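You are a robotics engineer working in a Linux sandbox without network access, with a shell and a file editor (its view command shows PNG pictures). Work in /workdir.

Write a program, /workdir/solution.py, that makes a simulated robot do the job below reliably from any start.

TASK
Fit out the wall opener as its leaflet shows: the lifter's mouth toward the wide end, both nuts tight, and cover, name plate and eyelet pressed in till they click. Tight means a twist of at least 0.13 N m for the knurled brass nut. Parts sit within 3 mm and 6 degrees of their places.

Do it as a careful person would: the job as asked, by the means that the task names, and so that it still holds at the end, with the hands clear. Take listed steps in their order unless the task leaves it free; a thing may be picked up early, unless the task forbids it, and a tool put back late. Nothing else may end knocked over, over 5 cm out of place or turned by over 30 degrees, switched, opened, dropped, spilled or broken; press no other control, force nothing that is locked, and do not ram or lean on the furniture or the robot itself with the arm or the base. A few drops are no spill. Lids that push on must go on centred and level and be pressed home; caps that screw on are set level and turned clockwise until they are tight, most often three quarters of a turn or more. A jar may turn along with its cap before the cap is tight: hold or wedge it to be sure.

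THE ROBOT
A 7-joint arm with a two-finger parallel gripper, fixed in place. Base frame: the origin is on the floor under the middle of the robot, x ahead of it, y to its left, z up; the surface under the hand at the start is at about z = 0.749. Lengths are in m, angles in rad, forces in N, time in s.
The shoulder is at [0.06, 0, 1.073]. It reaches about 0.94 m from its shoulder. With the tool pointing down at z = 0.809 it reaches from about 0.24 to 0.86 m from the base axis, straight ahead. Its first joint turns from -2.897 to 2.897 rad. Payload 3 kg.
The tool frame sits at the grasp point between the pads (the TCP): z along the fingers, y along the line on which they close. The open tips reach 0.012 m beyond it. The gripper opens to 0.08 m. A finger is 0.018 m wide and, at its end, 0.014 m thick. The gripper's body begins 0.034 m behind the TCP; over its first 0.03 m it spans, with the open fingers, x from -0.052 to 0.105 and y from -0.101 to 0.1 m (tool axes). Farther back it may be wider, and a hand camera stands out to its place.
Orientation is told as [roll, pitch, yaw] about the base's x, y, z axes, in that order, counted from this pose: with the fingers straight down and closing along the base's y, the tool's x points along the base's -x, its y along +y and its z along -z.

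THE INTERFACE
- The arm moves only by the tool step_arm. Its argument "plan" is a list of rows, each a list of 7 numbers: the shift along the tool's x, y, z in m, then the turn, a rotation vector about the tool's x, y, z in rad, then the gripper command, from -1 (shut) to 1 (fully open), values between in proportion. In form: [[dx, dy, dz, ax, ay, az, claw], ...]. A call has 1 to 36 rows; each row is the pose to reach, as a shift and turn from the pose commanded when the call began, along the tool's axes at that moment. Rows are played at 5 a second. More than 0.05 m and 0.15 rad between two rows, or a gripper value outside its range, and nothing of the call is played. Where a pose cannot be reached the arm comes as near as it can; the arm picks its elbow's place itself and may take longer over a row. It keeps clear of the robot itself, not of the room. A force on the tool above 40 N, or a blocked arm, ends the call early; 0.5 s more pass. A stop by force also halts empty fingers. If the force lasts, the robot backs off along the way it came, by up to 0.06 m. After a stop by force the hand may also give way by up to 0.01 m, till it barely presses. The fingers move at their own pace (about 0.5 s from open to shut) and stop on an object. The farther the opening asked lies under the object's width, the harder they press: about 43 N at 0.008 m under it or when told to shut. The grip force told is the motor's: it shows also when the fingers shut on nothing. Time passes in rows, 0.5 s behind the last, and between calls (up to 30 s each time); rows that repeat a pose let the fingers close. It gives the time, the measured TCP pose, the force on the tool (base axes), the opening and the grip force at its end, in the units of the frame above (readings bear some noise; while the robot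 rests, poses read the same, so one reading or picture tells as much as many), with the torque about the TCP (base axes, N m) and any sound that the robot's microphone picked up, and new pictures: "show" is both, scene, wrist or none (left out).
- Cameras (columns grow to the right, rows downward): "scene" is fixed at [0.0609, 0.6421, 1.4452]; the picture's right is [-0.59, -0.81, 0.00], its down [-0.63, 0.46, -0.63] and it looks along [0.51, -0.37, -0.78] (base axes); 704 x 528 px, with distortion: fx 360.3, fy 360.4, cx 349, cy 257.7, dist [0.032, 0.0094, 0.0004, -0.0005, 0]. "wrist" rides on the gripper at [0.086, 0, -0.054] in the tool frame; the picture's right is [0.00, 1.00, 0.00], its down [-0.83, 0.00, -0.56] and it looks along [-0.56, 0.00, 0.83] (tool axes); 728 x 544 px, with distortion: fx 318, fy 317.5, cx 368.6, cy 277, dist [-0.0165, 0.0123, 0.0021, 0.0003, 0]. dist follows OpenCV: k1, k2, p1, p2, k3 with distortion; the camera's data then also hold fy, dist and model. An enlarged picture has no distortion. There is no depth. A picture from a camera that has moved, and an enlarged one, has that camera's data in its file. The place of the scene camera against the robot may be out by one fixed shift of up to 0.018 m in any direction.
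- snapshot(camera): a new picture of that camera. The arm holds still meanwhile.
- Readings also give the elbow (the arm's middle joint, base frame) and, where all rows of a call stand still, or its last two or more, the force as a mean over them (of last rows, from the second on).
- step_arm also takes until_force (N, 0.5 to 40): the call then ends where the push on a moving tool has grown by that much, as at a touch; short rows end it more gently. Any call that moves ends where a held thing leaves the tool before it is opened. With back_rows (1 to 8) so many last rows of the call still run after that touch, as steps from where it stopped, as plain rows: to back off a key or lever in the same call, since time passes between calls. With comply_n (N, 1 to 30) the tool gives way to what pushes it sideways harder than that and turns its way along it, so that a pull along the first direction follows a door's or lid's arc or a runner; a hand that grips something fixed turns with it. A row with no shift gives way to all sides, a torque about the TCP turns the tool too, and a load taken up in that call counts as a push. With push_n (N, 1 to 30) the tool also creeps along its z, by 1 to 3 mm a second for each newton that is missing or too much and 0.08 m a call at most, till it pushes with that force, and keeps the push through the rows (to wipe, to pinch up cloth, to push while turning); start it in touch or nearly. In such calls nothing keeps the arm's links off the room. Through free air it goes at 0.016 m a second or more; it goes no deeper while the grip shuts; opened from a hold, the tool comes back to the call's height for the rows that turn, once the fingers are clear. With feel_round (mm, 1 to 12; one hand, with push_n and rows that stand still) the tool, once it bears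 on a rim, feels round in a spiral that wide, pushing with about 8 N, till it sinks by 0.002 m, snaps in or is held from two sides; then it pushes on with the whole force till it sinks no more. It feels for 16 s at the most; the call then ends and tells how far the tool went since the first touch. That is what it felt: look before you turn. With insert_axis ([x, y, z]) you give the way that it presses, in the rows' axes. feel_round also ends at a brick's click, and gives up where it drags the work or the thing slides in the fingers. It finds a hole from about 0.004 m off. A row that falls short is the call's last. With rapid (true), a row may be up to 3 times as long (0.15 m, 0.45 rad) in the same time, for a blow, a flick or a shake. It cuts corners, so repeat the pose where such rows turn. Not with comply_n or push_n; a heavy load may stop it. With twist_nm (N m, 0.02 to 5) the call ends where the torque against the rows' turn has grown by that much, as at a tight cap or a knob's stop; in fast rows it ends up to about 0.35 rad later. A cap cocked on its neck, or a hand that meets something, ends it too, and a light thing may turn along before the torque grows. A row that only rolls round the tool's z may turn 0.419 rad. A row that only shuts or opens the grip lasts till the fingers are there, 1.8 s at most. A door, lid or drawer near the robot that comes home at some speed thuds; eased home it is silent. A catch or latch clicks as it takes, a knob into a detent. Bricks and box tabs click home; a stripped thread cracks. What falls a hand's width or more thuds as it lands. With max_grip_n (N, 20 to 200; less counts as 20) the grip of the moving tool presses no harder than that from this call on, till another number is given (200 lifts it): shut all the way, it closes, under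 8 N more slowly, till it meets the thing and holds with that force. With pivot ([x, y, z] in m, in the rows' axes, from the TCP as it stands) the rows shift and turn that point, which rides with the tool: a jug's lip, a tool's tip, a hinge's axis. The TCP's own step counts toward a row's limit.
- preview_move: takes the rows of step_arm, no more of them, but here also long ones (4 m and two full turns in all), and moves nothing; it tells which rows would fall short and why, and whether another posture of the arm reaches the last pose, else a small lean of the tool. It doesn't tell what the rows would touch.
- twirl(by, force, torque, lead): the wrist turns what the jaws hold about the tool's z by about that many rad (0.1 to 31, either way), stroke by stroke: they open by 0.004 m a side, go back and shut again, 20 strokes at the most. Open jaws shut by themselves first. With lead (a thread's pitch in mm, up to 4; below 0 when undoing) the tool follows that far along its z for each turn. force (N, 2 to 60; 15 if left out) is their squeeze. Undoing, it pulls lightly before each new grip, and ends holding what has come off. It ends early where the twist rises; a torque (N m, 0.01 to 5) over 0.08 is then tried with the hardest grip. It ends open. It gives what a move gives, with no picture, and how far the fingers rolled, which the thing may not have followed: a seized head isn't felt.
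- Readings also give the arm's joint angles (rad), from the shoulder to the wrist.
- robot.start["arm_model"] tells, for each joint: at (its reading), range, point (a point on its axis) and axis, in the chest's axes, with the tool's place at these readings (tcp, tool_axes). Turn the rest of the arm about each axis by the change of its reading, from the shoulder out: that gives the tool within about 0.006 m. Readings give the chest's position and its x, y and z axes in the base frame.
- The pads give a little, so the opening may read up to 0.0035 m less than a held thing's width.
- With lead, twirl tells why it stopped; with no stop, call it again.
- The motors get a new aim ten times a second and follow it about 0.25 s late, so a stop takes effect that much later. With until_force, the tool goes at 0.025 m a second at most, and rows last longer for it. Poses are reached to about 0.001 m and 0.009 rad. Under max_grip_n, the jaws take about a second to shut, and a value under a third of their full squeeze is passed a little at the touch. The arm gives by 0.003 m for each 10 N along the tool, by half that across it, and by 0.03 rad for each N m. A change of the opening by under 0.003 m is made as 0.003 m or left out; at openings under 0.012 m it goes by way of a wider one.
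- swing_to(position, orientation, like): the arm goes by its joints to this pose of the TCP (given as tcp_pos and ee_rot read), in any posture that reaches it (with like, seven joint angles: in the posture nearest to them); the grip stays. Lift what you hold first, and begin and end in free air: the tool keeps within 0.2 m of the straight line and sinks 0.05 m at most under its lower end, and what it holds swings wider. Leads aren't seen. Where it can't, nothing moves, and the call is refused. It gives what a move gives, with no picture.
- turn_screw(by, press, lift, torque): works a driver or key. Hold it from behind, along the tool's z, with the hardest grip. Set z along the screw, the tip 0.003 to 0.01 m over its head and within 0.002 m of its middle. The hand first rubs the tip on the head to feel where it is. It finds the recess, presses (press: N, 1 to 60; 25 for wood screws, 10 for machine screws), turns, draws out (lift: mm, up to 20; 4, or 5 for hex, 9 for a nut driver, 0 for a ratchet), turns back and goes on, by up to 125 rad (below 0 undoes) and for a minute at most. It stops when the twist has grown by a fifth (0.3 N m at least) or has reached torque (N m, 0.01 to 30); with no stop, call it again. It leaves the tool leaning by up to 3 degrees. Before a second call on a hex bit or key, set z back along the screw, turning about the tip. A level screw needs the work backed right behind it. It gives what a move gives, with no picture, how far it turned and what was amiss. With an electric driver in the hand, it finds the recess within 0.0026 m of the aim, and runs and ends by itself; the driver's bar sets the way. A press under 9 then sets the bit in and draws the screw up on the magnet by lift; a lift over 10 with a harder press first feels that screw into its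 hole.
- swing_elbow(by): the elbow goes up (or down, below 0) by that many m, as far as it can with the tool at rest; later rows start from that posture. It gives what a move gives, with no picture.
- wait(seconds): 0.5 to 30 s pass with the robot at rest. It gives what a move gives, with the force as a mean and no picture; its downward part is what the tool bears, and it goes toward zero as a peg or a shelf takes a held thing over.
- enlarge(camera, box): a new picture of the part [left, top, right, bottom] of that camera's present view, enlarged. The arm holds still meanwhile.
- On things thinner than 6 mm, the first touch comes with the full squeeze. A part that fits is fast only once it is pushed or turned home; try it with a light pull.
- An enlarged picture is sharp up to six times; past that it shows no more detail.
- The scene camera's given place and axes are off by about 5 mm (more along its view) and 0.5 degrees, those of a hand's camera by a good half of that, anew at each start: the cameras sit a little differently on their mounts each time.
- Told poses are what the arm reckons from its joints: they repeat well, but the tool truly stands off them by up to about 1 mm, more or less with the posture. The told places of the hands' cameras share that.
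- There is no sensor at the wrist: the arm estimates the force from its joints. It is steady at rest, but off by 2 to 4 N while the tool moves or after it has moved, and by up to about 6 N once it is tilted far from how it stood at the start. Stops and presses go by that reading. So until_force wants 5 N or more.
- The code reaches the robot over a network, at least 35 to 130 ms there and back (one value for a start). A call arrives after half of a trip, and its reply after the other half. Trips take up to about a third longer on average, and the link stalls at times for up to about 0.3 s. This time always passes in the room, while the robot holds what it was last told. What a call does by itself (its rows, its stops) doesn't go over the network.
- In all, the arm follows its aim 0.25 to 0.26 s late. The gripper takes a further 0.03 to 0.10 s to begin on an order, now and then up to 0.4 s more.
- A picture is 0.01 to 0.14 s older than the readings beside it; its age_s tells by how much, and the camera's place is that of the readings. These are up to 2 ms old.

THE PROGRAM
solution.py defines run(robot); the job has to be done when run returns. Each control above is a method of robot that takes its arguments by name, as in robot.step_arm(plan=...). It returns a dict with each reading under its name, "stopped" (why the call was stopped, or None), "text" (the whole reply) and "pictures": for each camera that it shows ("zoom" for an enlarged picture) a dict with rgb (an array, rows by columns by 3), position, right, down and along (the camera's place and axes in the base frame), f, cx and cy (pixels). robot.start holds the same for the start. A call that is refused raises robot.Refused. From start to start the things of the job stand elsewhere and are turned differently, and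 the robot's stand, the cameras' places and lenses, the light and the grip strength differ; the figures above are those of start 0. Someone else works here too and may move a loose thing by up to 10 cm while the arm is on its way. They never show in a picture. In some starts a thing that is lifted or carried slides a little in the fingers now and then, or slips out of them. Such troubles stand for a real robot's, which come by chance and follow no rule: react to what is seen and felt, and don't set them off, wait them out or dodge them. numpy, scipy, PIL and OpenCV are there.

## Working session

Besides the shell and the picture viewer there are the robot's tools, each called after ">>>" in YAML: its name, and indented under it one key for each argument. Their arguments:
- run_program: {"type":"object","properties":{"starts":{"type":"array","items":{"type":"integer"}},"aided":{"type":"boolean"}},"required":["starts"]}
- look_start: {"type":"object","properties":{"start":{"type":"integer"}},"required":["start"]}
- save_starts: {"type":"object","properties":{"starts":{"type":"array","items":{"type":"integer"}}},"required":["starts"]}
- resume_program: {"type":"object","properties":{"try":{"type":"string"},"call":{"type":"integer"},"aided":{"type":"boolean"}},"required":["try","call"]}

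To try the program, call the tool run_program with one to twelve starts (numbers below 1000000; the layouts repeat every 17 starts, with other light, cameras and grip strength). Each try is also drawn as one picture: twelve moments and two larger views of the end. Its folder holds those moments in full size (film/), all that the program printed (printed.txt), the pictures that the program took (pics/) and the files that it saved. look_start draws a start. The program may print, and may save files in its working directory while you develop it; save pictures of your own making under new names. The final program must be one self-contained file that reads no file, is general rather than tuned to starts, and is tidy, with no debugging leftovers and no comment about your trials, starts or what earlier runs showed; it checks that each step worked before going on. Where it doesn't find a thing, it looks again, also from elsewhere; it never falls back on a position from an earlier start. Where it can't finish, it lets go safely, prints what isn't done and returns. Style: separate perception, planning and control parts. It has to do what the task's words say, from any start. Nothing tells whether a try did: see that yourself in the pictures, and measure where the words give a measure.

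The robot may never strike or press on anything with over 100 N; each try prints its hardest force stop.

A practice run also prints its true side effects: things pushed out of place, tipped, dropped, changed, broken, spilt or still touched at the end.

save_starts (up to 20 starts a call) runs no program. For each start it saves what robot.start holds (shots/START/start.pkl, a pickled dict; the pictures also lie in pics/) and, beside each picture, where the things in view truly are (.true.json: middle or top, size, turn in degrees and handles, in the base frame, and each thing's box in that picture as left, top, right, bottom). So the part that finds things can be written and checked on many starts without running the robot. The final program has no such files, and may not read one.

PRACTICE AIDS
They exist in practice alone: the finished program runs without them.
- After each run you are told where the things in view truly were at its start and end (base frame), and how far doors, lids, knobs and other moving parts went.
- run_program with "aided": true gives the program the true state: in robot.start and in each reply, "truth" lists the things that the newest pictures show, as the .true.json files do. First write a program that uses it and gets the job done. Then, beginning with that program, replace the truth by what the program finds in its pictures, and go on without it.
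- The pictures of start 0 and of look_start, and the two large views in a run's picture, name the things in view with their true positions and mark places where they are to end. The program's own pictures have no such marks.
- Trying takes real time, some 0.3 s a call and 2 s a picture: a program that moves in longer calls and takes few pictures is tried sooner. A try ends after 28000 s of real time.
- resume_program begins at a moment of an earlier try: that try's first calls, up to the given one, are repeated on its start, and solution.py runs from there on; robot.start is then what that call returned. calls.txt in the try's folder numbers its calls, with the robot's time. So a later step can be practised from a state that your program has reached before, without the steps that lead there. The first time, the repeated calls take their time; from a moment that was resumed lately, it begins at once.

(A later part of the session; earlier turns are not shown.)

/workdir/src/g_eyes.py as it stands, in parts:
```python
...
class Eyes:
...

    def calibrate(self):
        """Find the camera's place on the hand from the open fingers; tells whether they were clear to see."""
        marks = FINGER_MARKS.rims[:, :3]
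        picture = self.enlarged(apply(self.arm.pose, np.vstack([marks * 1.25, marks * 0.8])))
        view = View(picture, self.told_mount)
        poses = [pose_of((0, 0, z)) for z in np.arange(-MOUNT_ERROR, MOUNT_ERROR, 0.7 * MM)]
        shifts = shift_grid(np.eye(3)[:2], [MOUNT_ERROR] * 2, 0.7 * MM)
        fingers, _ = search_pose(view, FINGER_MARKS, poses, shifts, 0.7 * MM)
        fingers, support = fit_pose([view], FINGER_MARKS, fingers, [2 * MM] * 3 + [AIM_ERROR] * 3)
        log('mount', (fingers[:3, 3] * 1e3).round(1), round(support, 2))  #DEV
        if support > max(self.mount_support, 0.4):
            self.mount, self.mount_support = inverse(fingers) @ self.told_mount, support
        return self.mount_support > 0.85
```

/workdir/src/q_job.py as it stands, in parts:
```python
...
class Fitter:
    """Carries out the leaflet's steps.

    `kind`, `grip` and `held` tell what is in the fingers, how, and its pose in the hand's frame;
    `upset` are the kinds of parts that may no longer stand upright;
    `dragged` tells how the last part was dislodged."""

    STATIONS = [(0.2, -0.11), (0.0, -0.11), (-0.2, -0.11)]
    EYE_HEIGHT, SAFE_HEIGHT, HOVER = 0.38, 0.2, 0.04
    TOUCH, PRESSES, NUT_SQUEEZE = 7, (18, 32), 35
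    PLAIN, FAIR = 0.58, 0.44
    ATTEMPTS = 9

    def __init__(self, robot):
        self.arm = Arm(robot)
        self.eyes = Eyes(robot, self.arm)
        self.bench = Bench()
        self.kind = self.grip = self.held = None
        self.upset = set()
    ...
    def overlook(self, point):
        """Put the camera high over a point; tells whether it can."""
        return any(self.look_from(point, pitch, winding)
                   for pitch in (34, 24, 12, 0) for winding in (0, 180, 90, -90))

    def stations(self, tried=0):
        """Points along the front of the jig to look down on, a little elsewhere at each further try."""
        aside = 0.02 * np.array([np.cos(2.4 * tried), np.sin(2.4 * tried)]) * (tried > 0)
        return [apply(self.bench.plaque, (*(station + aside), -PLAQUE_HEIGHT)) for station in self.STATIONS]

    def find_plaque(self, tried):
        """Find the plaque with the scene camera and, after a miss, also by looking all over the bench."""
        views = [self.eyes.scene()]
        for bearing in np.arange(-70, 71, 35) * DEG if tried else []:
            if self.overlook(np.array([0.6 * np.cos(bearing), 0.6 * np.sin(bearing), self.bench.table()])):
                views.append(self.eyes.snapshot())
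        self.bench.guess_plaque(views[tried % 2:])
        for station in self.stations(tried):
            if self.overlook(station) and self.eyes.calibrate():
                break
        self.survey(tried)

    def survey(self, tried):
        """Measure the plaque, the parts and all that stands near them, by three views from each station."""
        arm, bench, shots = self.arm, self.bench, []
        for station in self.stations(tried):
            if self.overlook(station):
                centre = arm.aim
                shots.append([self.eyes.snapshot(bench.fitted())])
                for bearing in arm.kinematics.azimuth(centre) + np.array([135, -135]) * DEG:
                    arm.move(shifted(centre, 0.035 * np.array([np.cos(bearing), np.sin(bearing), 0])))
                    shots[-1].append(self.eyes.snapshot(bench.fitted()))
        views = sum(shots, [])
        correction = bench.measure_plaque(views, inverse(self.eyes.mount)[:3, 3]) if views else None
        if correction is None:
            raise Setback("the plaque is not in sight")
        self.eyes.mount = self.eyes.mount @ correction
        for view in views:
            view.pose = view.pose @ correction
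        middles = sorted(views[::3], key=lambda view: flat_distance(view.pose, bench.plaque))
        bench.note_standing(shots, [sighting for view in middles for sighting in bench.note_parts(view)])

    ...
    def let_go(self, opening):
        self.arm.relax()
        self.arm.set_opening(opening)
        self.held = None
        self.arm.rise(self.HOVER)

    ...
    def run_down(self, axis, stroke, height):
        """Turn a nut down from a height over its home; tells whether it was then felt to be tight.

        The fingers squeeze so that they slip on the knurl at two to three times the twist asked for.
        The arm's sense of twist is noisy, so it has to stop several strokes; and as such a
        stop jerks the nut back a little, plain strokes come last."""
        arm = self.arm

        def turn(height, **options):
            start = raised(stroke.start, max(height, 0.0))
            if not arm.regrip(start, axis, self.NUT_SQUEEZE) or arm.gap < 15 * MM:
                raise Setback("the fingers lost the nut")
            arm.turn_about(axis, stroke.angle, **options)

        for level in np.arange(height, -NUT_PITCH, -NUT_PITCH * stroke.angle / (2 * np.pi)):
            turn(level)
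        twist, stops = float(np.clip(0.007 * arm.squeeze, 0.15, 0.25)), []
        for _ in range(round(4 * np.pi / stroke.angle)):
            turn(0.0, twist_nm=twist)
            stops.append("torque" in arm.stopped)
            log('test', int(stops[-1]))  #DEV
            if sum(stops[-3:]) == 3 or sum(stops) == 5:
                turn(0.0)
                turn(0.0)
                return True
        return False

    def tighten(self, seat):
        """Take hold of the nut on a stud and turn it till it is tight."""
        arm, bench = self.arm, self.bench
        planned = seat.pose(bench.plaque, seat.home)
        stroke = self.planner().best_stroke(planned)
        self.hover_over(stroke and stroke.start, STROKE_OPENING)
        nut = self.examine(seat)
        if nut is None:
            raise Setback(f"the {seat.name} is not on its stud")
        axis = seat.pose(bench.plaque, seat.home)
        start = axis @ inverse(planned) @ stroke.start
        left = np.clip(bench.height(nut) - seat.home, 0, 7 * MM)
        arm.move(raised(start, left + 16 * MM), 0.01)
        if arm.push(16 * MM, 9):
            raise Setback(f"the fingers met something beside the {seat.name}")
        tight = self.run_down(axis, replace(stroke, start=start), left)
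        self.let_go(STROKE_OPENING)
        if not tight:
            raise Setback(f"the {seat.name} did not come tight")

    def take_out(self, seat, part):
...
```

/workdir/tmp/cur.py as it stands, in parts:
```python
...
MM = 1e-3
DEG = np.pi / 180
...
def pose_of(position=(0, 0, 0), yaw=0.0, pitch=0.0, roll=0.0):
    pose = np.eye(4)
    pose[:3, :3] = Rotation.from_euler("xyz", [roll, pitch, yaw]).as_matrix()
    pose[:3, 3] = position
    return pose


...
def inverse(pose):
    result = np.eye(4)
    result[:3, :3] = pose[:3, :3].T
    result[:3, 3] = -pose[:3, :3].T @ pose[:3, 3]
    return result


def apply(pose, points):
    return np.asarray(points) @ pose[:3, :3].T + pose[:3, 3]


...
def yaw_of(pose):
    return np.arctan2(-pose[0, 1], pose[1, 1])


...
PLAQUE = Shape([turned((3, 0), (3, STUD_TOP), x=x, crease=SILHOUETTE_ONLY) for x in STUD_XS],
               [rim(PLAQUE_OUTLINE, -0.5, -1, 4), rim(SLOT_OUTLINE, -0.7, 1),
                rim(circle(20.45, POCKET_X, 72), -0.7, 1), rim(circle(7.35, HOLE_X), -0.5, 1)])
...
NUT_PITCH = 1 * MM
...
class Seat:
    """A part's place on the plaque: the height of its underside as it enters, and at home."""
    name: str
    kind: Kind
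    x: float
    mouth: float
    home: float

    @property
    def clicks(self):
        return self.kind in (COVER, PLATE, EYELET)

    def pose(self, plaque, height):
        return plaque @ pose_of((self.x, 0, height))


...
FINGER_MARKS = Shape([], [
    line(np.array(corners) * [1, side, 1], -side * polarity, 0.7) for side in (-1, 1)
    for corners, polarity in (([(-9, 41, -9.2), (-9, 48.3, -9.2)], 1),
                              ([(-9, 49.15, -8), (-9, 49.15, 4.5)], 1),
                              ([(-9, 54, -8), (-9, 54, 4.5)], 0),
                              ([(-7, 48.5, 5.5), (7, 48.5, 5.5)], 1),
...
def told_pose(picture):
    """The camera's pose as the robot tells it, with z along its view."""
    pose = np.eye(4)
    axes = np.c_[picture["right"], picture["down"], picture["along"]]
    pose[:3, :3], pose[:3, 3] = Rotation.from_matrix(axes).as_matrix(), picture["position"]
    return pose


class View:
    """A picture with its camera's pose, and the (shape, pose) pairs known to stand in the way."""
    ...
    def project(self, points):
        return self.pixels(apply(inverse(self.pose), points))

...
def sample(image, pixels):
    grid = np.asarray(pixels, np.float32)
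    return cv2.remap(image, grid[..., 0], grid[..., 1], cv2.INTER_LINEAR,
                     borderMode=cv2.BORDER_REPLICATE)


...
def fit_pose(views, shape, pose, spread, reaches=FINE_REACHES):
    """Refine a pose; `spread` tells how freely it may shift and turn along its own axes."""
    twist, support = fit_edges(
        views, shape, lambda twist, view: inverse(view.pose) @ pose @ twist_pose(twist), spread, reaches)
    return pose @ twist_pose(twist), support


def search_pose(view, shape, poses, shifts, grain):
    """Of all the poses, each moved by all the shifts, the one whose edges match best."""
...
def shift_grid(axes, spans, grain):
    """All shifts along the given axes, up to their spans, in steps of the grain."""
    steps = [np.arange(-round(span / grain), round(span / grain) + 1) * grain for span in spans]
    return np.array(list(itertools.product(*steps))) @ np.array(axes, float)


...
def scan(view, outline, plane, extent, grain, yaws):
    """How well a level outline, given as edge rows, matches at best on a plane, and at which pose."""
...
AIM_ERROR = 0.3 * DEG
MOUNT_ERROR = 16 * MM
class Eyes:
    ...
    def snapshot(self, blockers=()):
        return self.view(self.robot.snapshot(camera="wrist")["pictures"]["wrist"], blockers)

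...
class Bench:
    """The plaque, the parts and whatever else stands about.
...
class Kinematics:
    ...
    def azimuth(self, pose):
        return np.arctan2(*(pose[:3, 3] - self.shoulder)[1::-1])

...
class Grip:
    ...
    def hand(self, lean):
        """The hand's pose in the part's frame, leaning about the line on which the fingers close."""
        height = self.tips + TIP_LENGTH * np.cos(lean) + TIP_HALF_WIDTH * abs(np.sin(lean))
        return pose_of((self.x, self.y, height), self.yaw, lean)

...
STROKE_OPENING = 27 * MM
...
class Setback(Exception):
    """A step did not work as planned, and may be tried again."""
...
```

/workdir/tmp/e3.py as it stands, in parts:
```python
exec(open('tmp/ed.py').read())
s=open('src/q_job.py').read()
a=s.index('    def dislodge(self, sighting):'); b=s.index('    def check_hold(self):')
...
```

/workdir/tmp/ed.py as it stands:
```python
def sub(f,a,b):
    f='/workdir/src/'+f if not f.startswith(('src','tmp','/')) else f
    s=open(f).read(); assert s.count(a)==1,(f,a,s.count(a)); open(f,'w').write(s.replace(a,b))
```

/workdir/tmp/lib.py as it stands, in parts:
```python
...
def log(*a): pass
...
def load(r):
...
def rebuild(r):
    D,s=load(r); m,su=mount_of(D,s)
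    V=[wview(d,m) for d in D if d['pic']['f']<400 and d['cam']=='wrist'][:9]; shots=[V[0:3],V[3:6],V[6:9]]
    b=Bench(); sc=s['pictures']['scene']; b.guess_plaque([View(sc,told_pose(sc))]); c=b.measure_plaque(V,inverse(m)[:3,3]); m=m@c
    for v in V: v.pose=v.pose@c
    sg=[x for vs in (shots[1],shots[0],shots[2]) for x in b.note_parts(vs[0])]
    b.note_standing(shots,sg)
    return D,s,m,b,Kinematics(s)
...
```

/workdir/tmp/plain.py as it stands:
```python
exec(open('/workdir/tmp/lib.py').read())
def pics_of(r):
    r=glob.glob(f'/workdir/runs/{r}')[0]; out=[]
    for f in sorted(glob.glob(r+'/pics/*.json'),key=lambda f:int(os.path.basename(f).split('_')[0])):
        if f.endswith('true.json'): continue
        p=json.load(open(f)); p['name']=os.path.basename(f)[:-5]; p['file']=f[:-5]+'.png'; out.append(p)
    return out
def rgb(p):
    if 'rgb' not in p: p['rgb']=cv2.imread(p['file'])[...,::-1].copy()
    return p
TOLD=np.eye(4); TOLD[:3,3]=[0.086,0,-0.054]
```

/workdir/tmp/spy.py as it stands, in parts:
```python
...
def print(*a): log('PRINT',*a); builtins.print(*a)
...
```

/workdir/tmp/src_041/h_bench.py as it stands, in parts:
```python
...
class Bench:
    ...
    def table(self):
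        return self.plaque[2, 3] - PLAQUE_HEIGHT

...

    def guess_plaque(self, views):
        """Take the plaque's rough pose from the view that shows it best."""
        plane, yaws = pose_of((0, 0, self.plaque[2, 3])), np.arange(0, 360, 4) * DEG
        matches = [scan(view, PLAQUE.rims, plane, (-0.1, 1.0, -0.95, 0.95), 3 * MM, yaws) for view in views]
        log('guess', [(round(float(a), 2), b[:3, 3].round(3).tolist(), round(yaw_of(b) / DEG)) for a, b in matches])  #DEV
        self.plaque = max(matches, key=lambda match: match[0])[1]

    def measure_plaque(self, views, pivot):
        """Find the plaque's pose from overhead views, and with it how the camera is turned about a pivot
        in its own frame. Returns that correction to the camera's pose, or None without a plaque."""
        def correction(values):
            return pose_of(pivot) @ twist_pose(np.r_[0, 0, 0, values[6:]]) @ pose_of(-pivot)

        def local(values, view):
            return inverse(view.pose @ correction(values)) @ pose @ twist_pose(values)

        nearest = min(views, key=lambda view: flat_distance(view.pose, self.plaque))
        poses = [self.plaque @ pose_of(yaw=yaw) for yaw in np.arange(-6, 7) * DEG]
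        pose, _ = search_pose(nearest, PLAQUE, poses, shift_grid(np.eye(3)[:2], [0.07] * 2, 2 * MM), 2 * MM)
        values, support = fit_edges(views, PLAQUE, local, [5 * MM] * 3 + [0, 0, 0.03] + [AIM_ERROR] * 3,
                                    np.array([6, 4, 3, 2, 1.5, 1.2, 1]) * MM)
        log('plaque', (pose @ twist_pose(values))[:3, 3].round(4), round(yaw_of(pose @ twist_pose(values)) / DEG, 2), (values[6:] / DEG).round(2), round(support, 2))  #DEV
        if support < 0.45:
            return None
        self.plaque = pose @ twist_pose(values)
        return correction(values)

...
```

```bash
cd /workdir && python - <<'E'
exec(open('tmp/ed.py').read())
sub('g_eyes.py','''    def calibrate(self):
        """Find the camera's place on the hand from the open fingers; tells whether they were clear to see."""
''','''    @property
    def is_calibrated(self):
        return self.mount_support > 0.85

    def calibrate(self):
        """Find the camera's place on the hand from the open fingers, if they are clearer to see than before."""
''')
sub('g_eyes.py','''        if support > max(self.mount_support, 0.4):
            self.mount, self.mount_support = inverse(fingers) @ self.told_mount, support
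        return self.mount_support > 0.85
''','''        if support > max(self.mount_support, 0.6):
            self.mount, self.mount_support = inverse(fingers) @ self.told_mount, support
''')
sub('q_job.py','''        for station in self.stations(tried):
            if self.overlook(station) and self.eyes.calibrate():
                break
        self.survey(tried)
''','''        self.survey(tried)
''')
sub('q_job.py','''        arm, bench, shots = self.arm, self.bench, []
        for station in self.stations(tried):
''','''        arm, bench, shots = self.arm, self.bench, []
        for station in self.stations(tried):
            if not self.eyes.is_calibrated and self.overlook(station):
                self.eyes.calibrate()
        for station in self.stations(tried):
''')
sub('q_job.py','''        The fingers squeeze so that they slip on the knurl at two to three times the twist asked for.
''','''        The fingers squeeze so that they slip on the knurl at about twice the twist asked for.
''')
sub('q_job.py','''        twist, stops = float(np.clip(0.007 * arm.squeeze, 0.15, 0.25)), []
        for _ in range(round(4 * np.pi / stroke.angle)):
            turn(0.0, twist_nm=twist)
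            stops.append("torque" in arm.stopped)
            log('test', int(stops[-1]))  #DEV
            if sum(stops[-3:]) == 3 or sum(stops) == 5:
                turn(0.0)
                turn(0.0)
                return True
        return False
''','''        stops, felt = [], False
        while not felt and len(stops) * stroke.angle < 4 * np.pi:
            turn(0.0, twist_nm=self.NUT_TWIST)
            stops.append("torque" in arm.stopped)
            log('test', int(stops[-1]))  #DEV
            felt = sum(stops[-3:]) == 3 or sum(stops) == 5
        turn(0.0)
        turn(0.0)
        return felt
''')
sub('q_job.py','''        """Take hold of the nut on a stud and turn it till it is tight."""
''','''        """Take hold of the nut on a stud and turn it till it is tight: till that is felt or,
        if the nut was seen to be down already, till the fingers have slipped on it for three turns."""
''')
sub('q_job.py','''        tight = self.run_down(axis, replace(stroke, start=start), left)
        self.let_go(STROKE_OPENING)
        if not tight:
            raise Setback(f"the {seat.name} did not come tight")
''','''        felt = self.run_down(axis, replace(stroke, start=start), left)
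        self.let_go(STROKE_OPENING)
        if not felt and left > 1.5 * NUT_PITCH:
            raise Setback(f"the {seat.name} was not felt to come tight")
''')
sub('q_job.py','''    TOUCH, PRESSES, NUT_SQUEEZE = 7, (18, 32), 35
''','''    TOUCH, PRESSES = 7, (18, 32)
    NUT_SQUEEZE, NUT_TWIST = 35, 0.17
''')
E
grep -n 'squeeze' src/*.py; cat src/m_kinematics.py | head -120
```

```text
src/p_arm.py:27:        self.gap, self.squeeze = reading["finger_gap"], reading["grip_force"]
src/p_arm.py:91:    def regrip(self, goal, axis, squeeze):
src/p_arm.py:92:        """Open, turn back about a nut's axis to the goal and shut again with this squeeze."""
src/p_arm.py:96:                         max_grip_n=squeeze)
src/q_job.py:388:        The fingers squeeze so that they slip on the knurl at about twice the twist asked for.

# ======================================================================================
# Planning
# ======================================================================================

# Hand poses have their origin at the TCP, z up along the fingers and the camera on the -x side.
TOOL_IN_HAND = np.diag([-1.0, 1.0, -1.0, 1.0])


class Kinematics:
    """The arm's geometry, from the model that the robot gives of itself."""

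    JOINT_MARGIN = 0.1

    def __init__(self, start):
        model = start["arm_model"]
        chest = np.eye(4)
        chest[:3, :3], chest[:3, 3] = np.transpose(start["chest axes"]), start["chest position"]
        self.angles = np.array(model["at"])
        self.limits = np.array(model["range"])
        self.points = apply(chest, model["point"])
        self.axes = unit(np.array(model["axis"]) @ chest[:3, :3].T)
        tool = np.eye(4)
        tool[:3, :3] = Rotation.from_matrix(np.transpose(model["tool_axes"])).as_matrix()
        tool[:3, 3] = model["tcp"]
        self.hand = chest @ tool @ TOOL_IN_HAND
        self.shoulder, elbow, wrist = self.points[[1, 3, 5]]
        self.length = np.linalg.norm(elbow - self.shoulder) + np.linalg.norm(wrist - elbow)
        x, y, self.wrist_height = apply(inverse(self.hand), wrist)
        self.wrist_offset = np.hypot(x, y)

    def azimuth(self, pose):
        return np.arctan2(*(pose[:3, 3] - self.shoulder)[1::-1])

    def winding(self, pose):
        """The hand's yaw against the arm's direction, within the last joint's one turn."""
        middle = -self.limits[6].mean()
        return middle + wrap(yaw_of(pose) - self.azimuth(pose) - middle)

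    def wrist(self, pose):
        """The place of the wrist joint, which stands off the hand's axis toward the shoulder."""
        on_axis = apply(pose, (0, 0, self.wrist_height))
        back = self.shoulder - on_axis
        return on_axis + self.wrist_offset * unit(back - (back @ pose[:3, 2]) * pose[:3, 2])

    def slack(self, pose):
        """How far the arm is from being fully stretched at a hand pose."""
        return self.length - np.linalg.norm(self.wrist(pose) - self.shoulder)

    def forward(self, angles):
        """The hand's pose and the Jacobian at these joint angles."""
        motion, points, axes = np.eye(4), [], []
        for point, axis, turn in zip(self.points, self.axes, angles - self.angles):
            points.append(apply(motion, point))
            axes.append(motion[:3, :3] @ axis)
            joint = np.eye(4)
            joint[:3, :3] = cv2.Rodrigues(axis * turn)[0]
            joint[:3, 3] = point - joint[:3, :3] @ point
            motion = motion @ joint
        pose = motion @ self.hand
        return pose, np.c_[np.cross(axes, pose[:3, 3] - np.array(points)), axes].T

    def solve(self, pose, angles, fixed):
        """Joint angles for a hand pose, from a guess in which one joint stays as it is, or None."""
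        angles, moving = np.array(angles, float), np.arange(7) != fixed
        for _ in range(30):
            reached, jacobian = self.forward(angles)
            error = np.r_[pose[:3, 3] - reached[:3, 3],
                          cv2.Rodrigues(pose[:3, :3] @ reached[:3, :3].T)[0].ravel()]
            if np.abs(error).max() < 1e-3:
                return angles
            slopes = jacobian[:, moving]
            step = np.linalg.solve(slopes.T @ slopes + 1e-4 * np.eye(6), slopes.T @ error)
            angles[moving] += step / max(1, np.abs(step).max() / 0.5)
        return None

    def posture(self, pose, swivel=False):
        """Elbow-up joint angles for a hand pose, well inside their ranges, or None. With `swivel`
        the elbow may lean aside where the last joint alone cannot turn the hand far enough."""
        low, high = (self.limits + [self.JOINT_MARGIN, -self.JOINT_MARGIN]).T
        angles = self.solve(pose, [self.azimuth(pose), 0.5, 0, 1.7, 0, 0.9, -self.winding(pose)], 2)
        if angles is not None:
            angles[6] = (low[6] + high[6]) / 2 + wrap(angles[6] - (low[6] + high[6]) / 2)
            if swivel and not low[6] < angles[6] < high[6]:
                angles[6] = np.clip(angles[6], low[6], high[6])
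                angles = self.solve(pose, angles, 6)
        return angles if angles is not None and (low <= angles).all() and (angles <= high).all() else None

    def turn(self, start, last_joint, goal):
        """The change of yaw from start to goal, the way round that the last joint allows."""
        turn = wrap(yaw_of(goal) - yaw_of(start))
        if abs(turn) < 0.3:
            return turn
        posture = self.posture(goal, swivel=True)
        wound = last_joint - (-self.winding(goal) if posture is None else posture[6])
        allowed = wound + self.azimuth(goal) - self.azimuth(start)
        return turn + 2 * np.pi * round((allowed - turn) / (2 * np.pi))


def path(start, goal, turn, step, turn_step=0.13):
    """Poses on the straight way to the goal, with the yaw changing by `turn` on the way."""
    yaw = yaw_of(start)
    lean = pose_of(yaw=-yaw)[:3, :3] @ start[:3, :3]
    change = Rotation.from_matrix(lean.T @ pose_of(yaw=-yaw - turn)[:3, :3] @ goal[:3, :3]).as_rotvec()
    shift = goal[:3, 3] - start[:3, 3]
    angle = abs(turn) + np.linalg.norm(change)
    count = int(np.ceil(max(1, np.linalg.norm(shift) / step, angle / turn_step)))
    poses = []
    for share in np.arange(1, count + 1) / count:
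        pose = pose_of(start[:3, 3] + share * shift, yaw + share * turn)
        pose[:3, :3] = pose[:3, :3] @ lean @ Rotation.from_rotvec(share * change).as_matrix()
        poses.append(pose)
    return poses
```

>>> save_starts:
  starts: [200,201,202,203,204,205,206,207,208,209,210,211,212,213,214,215,216,217,218,219]

```text
shots/200: start.pkl, pics/000_scene.true.json, pics/000_wrist.true.json
shots/201: start.pkl, pics/000_scene.true.json, pics/000_wrist.true.json
shots/202: start.pkl, pics/000_scene.true.json, pics/000_wrist.true.json
shots/203: start.pkl, pics/000_scene.true.json, pics/000_wrist.true.json
shots/204: start.pkl, pics/000_scene.true.json, pics/000_wrist.true.json
shots/205: start.pkl, pics/000_scene.true.json, pics/000_wrist.true.json
shots/206: start.pkl, pics/000_scene.true.json, pics/000_wrist.true.json
shots/207: start.pkl, pics/000_scene.true.json, pics/000_wrist.true.json
shots/208: start.pkl, pics/000_scene.true.json, pics/000_wrist.true.json
shots/209: start.pkl, pics/000_scene.true.json, pics/000_wrist.true.json
shots/210: start.pkl, pics/000_scene.true.json, pics/000_wrist.true.json
shots/211: start.pkl, pics/000_scene.true.json, pics/000_wrist.true.json
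shots/212: start.pkl, pics/000_scene.true.json, pics/000_wrist.true.json
shots/213: start.pkl, pics/000_scene.true.json, pics/000_wrist.true.json
shots/214: start.pkl, pics/000_scene.true.json, pics/000_wrist.true.json
shots/215: start.pkl, pics/000_scene.true.json, pics/000_wrist.true.json
shots/216: start.pkl, pics/000_scene.true.json, pics/000_wrist.true.json
shots/217: start.pkl, pics/000_scene.true.json, pics/000_wrist.true.json
shots/218: start.pkl, pics/000_scene.true.json, pics/000_wrist.true.json
shots/219: start.pkl, pics/000_scene.true.json, pics/000_wrist.true.json
```

>>> save_starts:
  starts: [220,221,222,223,224,225,226,227,228,229,230,231,232,233,234,235,236,237,238,239]

```text
shots/220: start.pkl, pics/000_scene.true.json, pics/000_wrist.true.json
shots/221: start.pkl, pics/000_scene.true.json, pics/000_wrist.true.json
shots/222: start.pkl, pics/000_scene.true.json, pics/000_wrist.true.json
shots/223: start.pkl, pics/000_scene.true.json, pics/000_wrist.true.json
shots/224: start.pkl, pics/000_scene.true.json, pics/000_wrist.true.json
shots/225: start.pkl, pics/000_scene.true.json, pics/000_wrist.true.json
shots/226: start.pkl, pics/000_scene.true.json, pics/000_wrist.true.json
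shots/227: start.pkl, pics/000_scene.true.json, pics/000_wrist.true.json
shots/228: start.pkl, pics/000_scene.true.json, pics/000_wrist.true.json
shots/229: start.pkl, pics/000_scene.true.json, pics/000_wrist.true.json
shots/230: start.pkl, pics/000_scene.true.json, pics/000_wrist.true.json
shots/231: start.pkl, pics/000_scene.true.json, pics/000_wrist.true.json
shots/232: start.pkl, pics/000_scene.true.json, pics/000_wrist.true.json
shots/233: start.pkl, pics/000_scene.true.json, pics/000_wrist.true.json
shots/234: start.pkl, pics/000_scene.true.json, pics/000_wrist.true.json
shots/235: start.pkl, pics/000_scene.true.json, pics/000_wrist.true.json
shots/236: start.pkl, pics/000_scene.true.json, pics/000_wrist.true.json
shots/237: start.pkl, pics/000_scene.true.json, pics/000_wrist.true.json
shots/238: start.pkl, pics/000_scene.true.json, pics/000_wrist.true.json
shots/239: start.pkl, pics/000_scene.true.json, pics/000_wrist.true.json
```

>>> save_starts:
  starts: [240,241,242,243,244,245,246,247,248,249,250,251,252,253,254,255,256,257,258,259]

```text
shots/240: start.pkl, pics/000_scene.true.json, pics/000_wrist.true.json
shots/241: start.pkl, pics/000_scene.true.json, pics/000_wrist.true.json
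shots/242: start.pkl, pics/000_scene.true.json, pics/000_wrist.true.json
shots/243: start.pkl, pics/000_scene.true.json, pics/000_wrist.true.json
shots/244: start.pkl, pics/000_scene.true.json, pics/000_wrist.true.json
shots/245: start.pkl, pics/000_scene.true.json, pics/000_wrist.true.json
shots/246: start.pkl, pics/000_scene.true.json, pics/000_wrist.true.json
shots/247: start.pkl, pics/000_scene.true.json, pics/000_wrist.true.json
shots/248: start.pkl, pics/000_scene.true.json, pics/000_wrist.true.json
shots/249: start.pkl, pics/000_scene.true.json, pics/000_wrist.true.json
shots/250: start.pkl, pics/000_scene.true.json, pics/000_wrist.true.json
shots/251: start.pkl, pics/000_scene.true.json, pics/000_wrist.true.json
shots/252: start.pkl, pics/000_scene.true.json, pics/000_wrist.true.json
shots/253: start.pkl, pics/000_scene.true.json, pics/000_wrist.true.json
shots/254: start.pkl, pics/000_scene.true.json, pics/000_wrist.true.json
shots/255: start.pkl, pics/000_scene.true.json, pics/000_wrist.true.json
shots/256: start.pkl, pics/000_scene.true.json, pics/000_wrist.true.json
shots/257: start.pkl, pics/000_scene.true.json, pics/000_wrist.true.json
shots/258: start.pkl, pics/000_scene.true.json, pics/000_wrist.true.json
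shots/259: start.pkl, pics/000_scene.true.json, pics/000_wrist.true.json
```

>>> save_starts:
  starts: [260,261,262,263,264,265,266,267,268,269,270,271,272,273,274,275,276,277,278,279]

```text
shots/260: start.pkl, pics/000_scene.true.json, pics/000_wrist.true.json
shots/261: start.pkl, pics/000_scene.true.json, pics/000_wrist.true.json
shots/262: start.pkl, pics/000_scene.true.json, pics/000_wrist.true.json
shots/263: start.pkl, pics/000_scene.true.json, pics/000_wrist.true.json
shots/264: start.pkl, pics/000_scene.true.json, pics/000_wrist.true.json
shots/265: start.pkl, pics/000_scene.true.json, pics/000_wrist.true.json
shots/266: start.pkl, pics/000_scene.true.json, pics/000_wrist.true.json
shots/267: start.pkl, pics/000_scene.true.json, pics/000_wrist.true.json
shots/268: start.pkl, pics/000_scene.true.json, pics/000_wrist.true.json
shots/269: start.pkl, pics/000_scene.true.json, pics/000_wrist.true.json
shots/270: start.pkl, pics/000_scene.true.json, pics/000_wrist.true.json
shots/271: start.pkl, pics/000_scene.true.json, pics/000_wrist.true.json
shots/272: start.pkl, pics/000_scene.true.json, pics/000_wrist.true.json
shots/273: start.pkl, pics/000_scene.true.json, pics/000_wrist.true.json
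shots/274: start.pkl, pics/000_scene.true.json, pics/000_wrist.true.json
shots/275: start.pkl, pics/000_scene.true.json, pics/000_wrist.true.json
shots/276: start.pkl, pics/000_scene.true.json, pics/000_wrist.true.json
shots/277: start.pkl, pics/000_scene.true.json, pics/000_wrist.true.json
shots/278: start.pkl, pics/000_scene.true.json, pics/000_wrist.true.json
shots/279: start.pkl, pics/000_scene.true.json, pics/000_wrist.true.json
```

>>> save_starts:
  starts: [280,281,282,283,284,285,286,287,288,289,290,291,292,293,294,295,296,297,298,299]

```text
shots/280: start.pkl, pics/000_scene.true.json, pics/000_wrist.true.json
shots/281: start.pkl, pics/000_scene.true.json, pics/000_wrist.true.json
shots/282: start.pkl, pics/000_scene.true.json, pics/000_wrist.true.json
shots/283: start.pkl, pics/000_scene.true.json, pics/000_wrist.true.json
shots/284: start.pkl, pics/000_scene.true.json, pics/000_wrist.true.json
shots/285: start.pkl, pics/000_scene.true.json, pics/000_wrist.true.json
shots/286: start.pkl, pics/000_scene.true.json, pics/000_wrist.true.json
shots/287: start.pkl, pics/000_scene.true.json, pics/000_wrist.true.json
shots/288: start.pkl, pics/000_scene.true.json, pics/000_wrist.true.json
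shots/289: start.pkl, pics/000_scene.true.json, pics/000_wrist.true.json
shots/290: start.pkl, pics/000_scene.true.json, pics/000_wrist.true.json
shots/291: start.pkl, pics/000_scene.true.json, pics/000_wrist.true.json
shots/292: start.pkl, pics/000_scene.true.json, pics/000_wrist.true.json
shots/293: start.pkl, pics/000_scene.true.json, pics/000_wrist.true.json
shots/294: start.pkl, pics/000_scene.true.json, pics/000_wrist.true.json
shots/295: start.pkl, pics/000_scene.true.json, pics/000_wrist.true.json
shots/296: start.pkl, pics/000_scene.true.json, pics/000_wrist.true.json
shots/297: start.pkl, pics/000_scene.true.json, pics/000_wrist.true.json
shots/298: start.pkl, pics/000_scene.true.json, pics/000_wrist.true.json
shots/299: start.pkl, pics/000_scene.true.json, pics/000_wrist.true.json
```

```bash
cd /workdir && python - <<'E'
exec(open('tmp/ed.py').read())
sub('p_arm.py','self.gap, self.squeeze = reading["finger_gap"], reading["grip_force"]','self.gap = reading["finger_gap"]')
E
cat > tmp/t72.py <<'E'
exec(open('/workdir/tmp/plain.py').read())
from multiprocessing import Pool
def one(k):
    s=pickle.load(open(f'shots/{k}/start.pkl','rb')); p=s['pictures']['wrist']
    m=inverse(hand(dict(o=s)))@told_pose(p); v=View(p,m)
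    poses=[pose_of((0,0,z)) for z in np.arange(-MOUNT_ERROR,MOUNT_ERROR,0.7*MM)]
    F,sc=search_pose(v,FINGER_MARKS,poses,shift_grid(np.eye(3)[:2],[MOUNT_ERROR]*2,0.7*MM),0.7*MM)
    F,su=fit_pose([v],FINGER_MARKS,F,[2*MM]*3+[AIM_ERROR]*3)
    im=p['rgb'].astype(np.float32)
    # finger colour
    px=v.project(np.array([[-9,51.5,-2],[-9,-51.5,-2]])*MM+F[:3,3]); col=sample(v.smooth,px[None])[0].mean(0)
    noise=np.median(np.abs(im-cv2.medianBlur(p['rgb'],3)))+np.mean(np.abs(im-cv2.medianBlur(p['rgb'],3)).clip(0,6))
    sc_=s['pictures']['scene']; b=Bench(); g=scan(View(sc_,told_pose(sc_)),PLAQUE.rims,pose_of((0,0,0.77)),(-0.1,1.0,-0.95,0.95),3*MM,np.arange(0,360,4)*DEG)
    return k,k%17,(F[:3,3]*1e3).round(1),round(su,2),col.round(),round(float(noise),2),round(p['f']),round(float(g[0]),2),g[1][:2,3].round(2),round(yaw_of(g[1])/DEG)
if __name__=='__main__':
    cv2.setNumThreads(1)
    R=Pool(4).map(one,range(200,300)); pickle.dump(R,open('tmp/starts.pkl','wb'))
    O=np.array([r[2] for r in R]); print('sd',O.std(0),'max',np.abs(O).max(0))
    for name,key in (('offset',lambda r:-np.linalg.norm(r[2])),('support',lambda r:r[3]),('dark',lambda r:r[4].sum()),('bright',lambda r:-r[4].sum()),('noise',lambda r:-r[5]),('red',lambda r:r[4][2]/r[4][0]),('blue',lambda r:-r[4][2]/r[4][0]),('f',lambda r:r[6]),('F',lambda r:-r[6]),('guess',lambda r:r[7])):
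        print(name)
        for r in sorted(R,key=key)[:(8 if name=='guess' else 3)]: print('  ',*r)
E
time python tmp/t72.py
```

```text
sd [2.65563853 1.70826549 2.90525369] max [7.1 5.5 8.4]
offset
   258 3 [ 0.4  1.7 -8.4] 0.97 [206. 199. 194.] 2.44 318 0.81 [0.63 0.45] -88
   218 14 [ 7.1  0.2 -4.7] 0.99 [162. 157. 148.] 2.09 318 0.7 [0.53 0.47] -88
   269 14 [-6.3  1.6  5. ] 0.98 [214. 220. 210.] 0.59 318 0.76 [0.55 0.46] -92
support
   206 2 [ 3.5 -1.3 -4.6] 0.83 [124. 116. 111.] 2.31 318 0.83 [0.53 0.45] -88
   254 16 [-0.7 -0.4  1. ] 0.85 [183. 188. 185.] 0.41 318 0.71 [0.6  0.51] -92
   216 12 [ 1.3  0.4 -3.7] 0.89 [120. 118. 115.] 0.68 318 0.85 [0.45 0.64] 0
dark
   202 15 [-4.5  1.3  2. ] 0.98 [94. 93. 93.] 1.99 318 0.88 [0.38 0.69] 0
   270 15 [-1.3 -0.3  1.9] 0.99 [106. 102.  94.] 1.85 318 0.92 [0.39 0.68] 0
   246 8 [-2.9 -0.1  0.3] 0.99 [101. 104. 101.] 0.5 318 0.76 [0.65 0.56] -88
bright
   285 13 [ 1.3 -1.1  0.9] 0.99 [230. 232. 224.] 1.92 318 0.82 [0.58 0.51] -92
   234 13 [-1.2 -1.4  1.8] 1.0 [221. 224. 222.] 2.16 318 0.76 [0.58 0.5 ] -88
   201 14 [ 0.1  1.  -0.1] 0.99 [224. 217. 204.] 0.53 318 0.84 [0.52 0.45] -92
noise
   224 3 [-5.3 -0.9 -0.6] 0.99 [164. 165. 167.] 2.57 318 0.83 [0.63 0.46] -92
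   274 2 [-0.2 -0.3  5. ] 0.95 [141. 141. 134.] 2.49 318 0.84 [0.54 0.47] -92
   213 9 [ 4.8  0.7 -1.8] 1.0 [159. 157. 154.] 2.44 318 0.88 [0.54 0.47] -88
red
   267 12 [ 0.2 -1.5 -3. ] 0.97 [143. 131. 113.] 2.01 318 0.69 [0.44 0.67] 0
   252 14 [ 3.9 -0.7 -0.6] 0.96 [186. 170. 153.] 2.28 318 0.64 [0.53 0.46] -88
   240 2 [-1.2 -0.8 -4.2] 1.0 [154. 143. 129.] 0.57 318 0.83 [0.53 0.46] -92
blue
   243 5 [ 2.8 -1.4  1. ] 0.97 [124. 134. 136.] 0.94 318 0.85 [0.54 0.51] -92
   288 16 [ 1.1  0.3 -1.7] 0.99 [115. 123. 126.] 0.86 318 0.84 [0.59 0.51] -88
   259 4 [ 0.1 -2.  -0.2] 1.0 [137. 143. 150.] 2.05 318 0.84 [0.61 0.55] -44
f
   200 13 [ 4.  -1.6 -3.6] 0.96 [146. 146. 145.] 1.9 318 0.83 [0.59 0.51] -92
   201 14 [ 0.1  1.  -0.1] 0.99 [224. 217. 204.] 0.53 318 0.84 [0.52 0.45] -92
   202 15 [-4.5  1.3  2. ] 0.98 [94. 93. 93.] 1.99 318 0.88 [0.38 0.69] 0
F
   200 13 [ 4.  -1.6 -3.6] 0.96 [146. 146. 145.] 1.9 318 0.83 [0.59 0.51] -92
   201 14 [ 0.1  1.  -0.1] 0.99 [224. 217. 204.] 0.53 318 0.84 [0.52 0.45] -92
   202 15 [-4.5  1.3  2. ] 0.98 [94. 93. 93.] 1.99 318 0.88 [0.38 0.69] 0
guess
   263 8 [4.  1.5 1.3] 0.99 [154. 152. 148.] 0.61 318 0.31 [0.52 0.28] -176
   247 9 [ 0.1 -3.1 -4.6] 0.97 [164. 164. 156.] 1.87 318 0.39 [0.4  0.36] -100
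   290 1 [-2.7 -1.3  2.5] 0.99 [141. 142. 135.] 2.25 318 0.46 [0.53 0.42] -92
   212 8 [5.6 3.9 2.2] 0.97 [166. 166. 155.] 1.9 318 0.51 [0.64 0.56] -88
   272 0 [-2.3  1.9  2.5] 0.98 [167. 169. 168.] 0.52 318 0.57 [0.55 0.47] -92
   252 14 [ 3.9 -0.7 -0.6] 0.96 [186. 170. 153.] 2.28 318 0.64 [0.53 0.46] -88
   299 10 [-2.7 -0.  -1.6] 0.95 [132. 136. 135.] 0.82 318 0.66 [0.58 0.5 ] -92
   294 5 [-3.3  0.3  1.5] 0.93 [188. 186. 185.] 0.92 318 0.67 [0.53 0.51] -92
real	2m42.080s
user	5m16.734s
sys	0m1.536s
```

```bash
cd /workdir && python - <<'E'
exec(open('tmp/ed.py').read())
sub('q_job.py','''        """Find the plaque with the scene camera and, after a miss, also by looking all over the bench."""
        views = [self.eyes.scene()]
        for bearing in np.arange(-70, 71, 35) * DEG if tried else []:
            if self.overlook(np.array([0.6 * np.cos(bearing), 0.6 * np.sin(bearing), self.bench.table()])):
                views.append(self.eyes.snapshot())
        self.bench.guess_plaque(views[tried % 2:])
        self.survey(tried)
''','''        """Find the plaque with the scene camera and, where that leaves doubt, by looking over the bench."""
        bench, scene = self.bench, self.eyes.scene()
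        guesses = [bench.guess_plaque(scene)]
        ahead = self.arm.kinematics.azimuth(scene.pose @ pose_of((0, 0, 0.9)))
        for bearing in ahead + np.array([0, 35, -35, -70, -105]) * DEG:
            doubt = tried or max(score for score, _ in guesses) < 0.55
            if doubt and self.overlook(apply(pose_of(yaw=bearing), (0.6, 0, bench.table()))):
                guesses.append(bench.guess_plaque(self.eyes.snapshot()))
        log('guess', [(round(float(a), 2), b[:3, 3].round(3).tolist(), round(yaw_of(b) / DEG)) for a, b in guesses])  #DEV
        _, bench.plaque = max(guesses[tried % 2:] or guesses, key=lambda guess: guess[0])
        self.survey(tried)
''')
s=open('src/h_bench.py').read()
a=s.index('    def guess_plaque'); b=s.index('    def measure_plaque')
s=s[:a]+'''    def guess_plaque(self, view):
        """How well a view shows the plaque, and at which rough pose."""
        plane, yaws = pose_of((0, 0, self.plaque[2, 3])), np.arange(0, 360, 4) * DEG
        return scan(view, PLAQUE.rims, plane, (-0.1, 1.0, -0.95, 0.95), 3 * MM, yaws)

'''+s[b:]
open('src/h_bench.py','w').write(s)
s=open('tmp/lib.py').read().replace("b.guess_plaque([View(sc,told_pose(sc))])","b.plaque=b.guess_plaque(View(sc,told_pose(sc)))[1]"); open('tmp/lib.py','w').write(s)
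E
./build.sh
```

```text
(no output)
```

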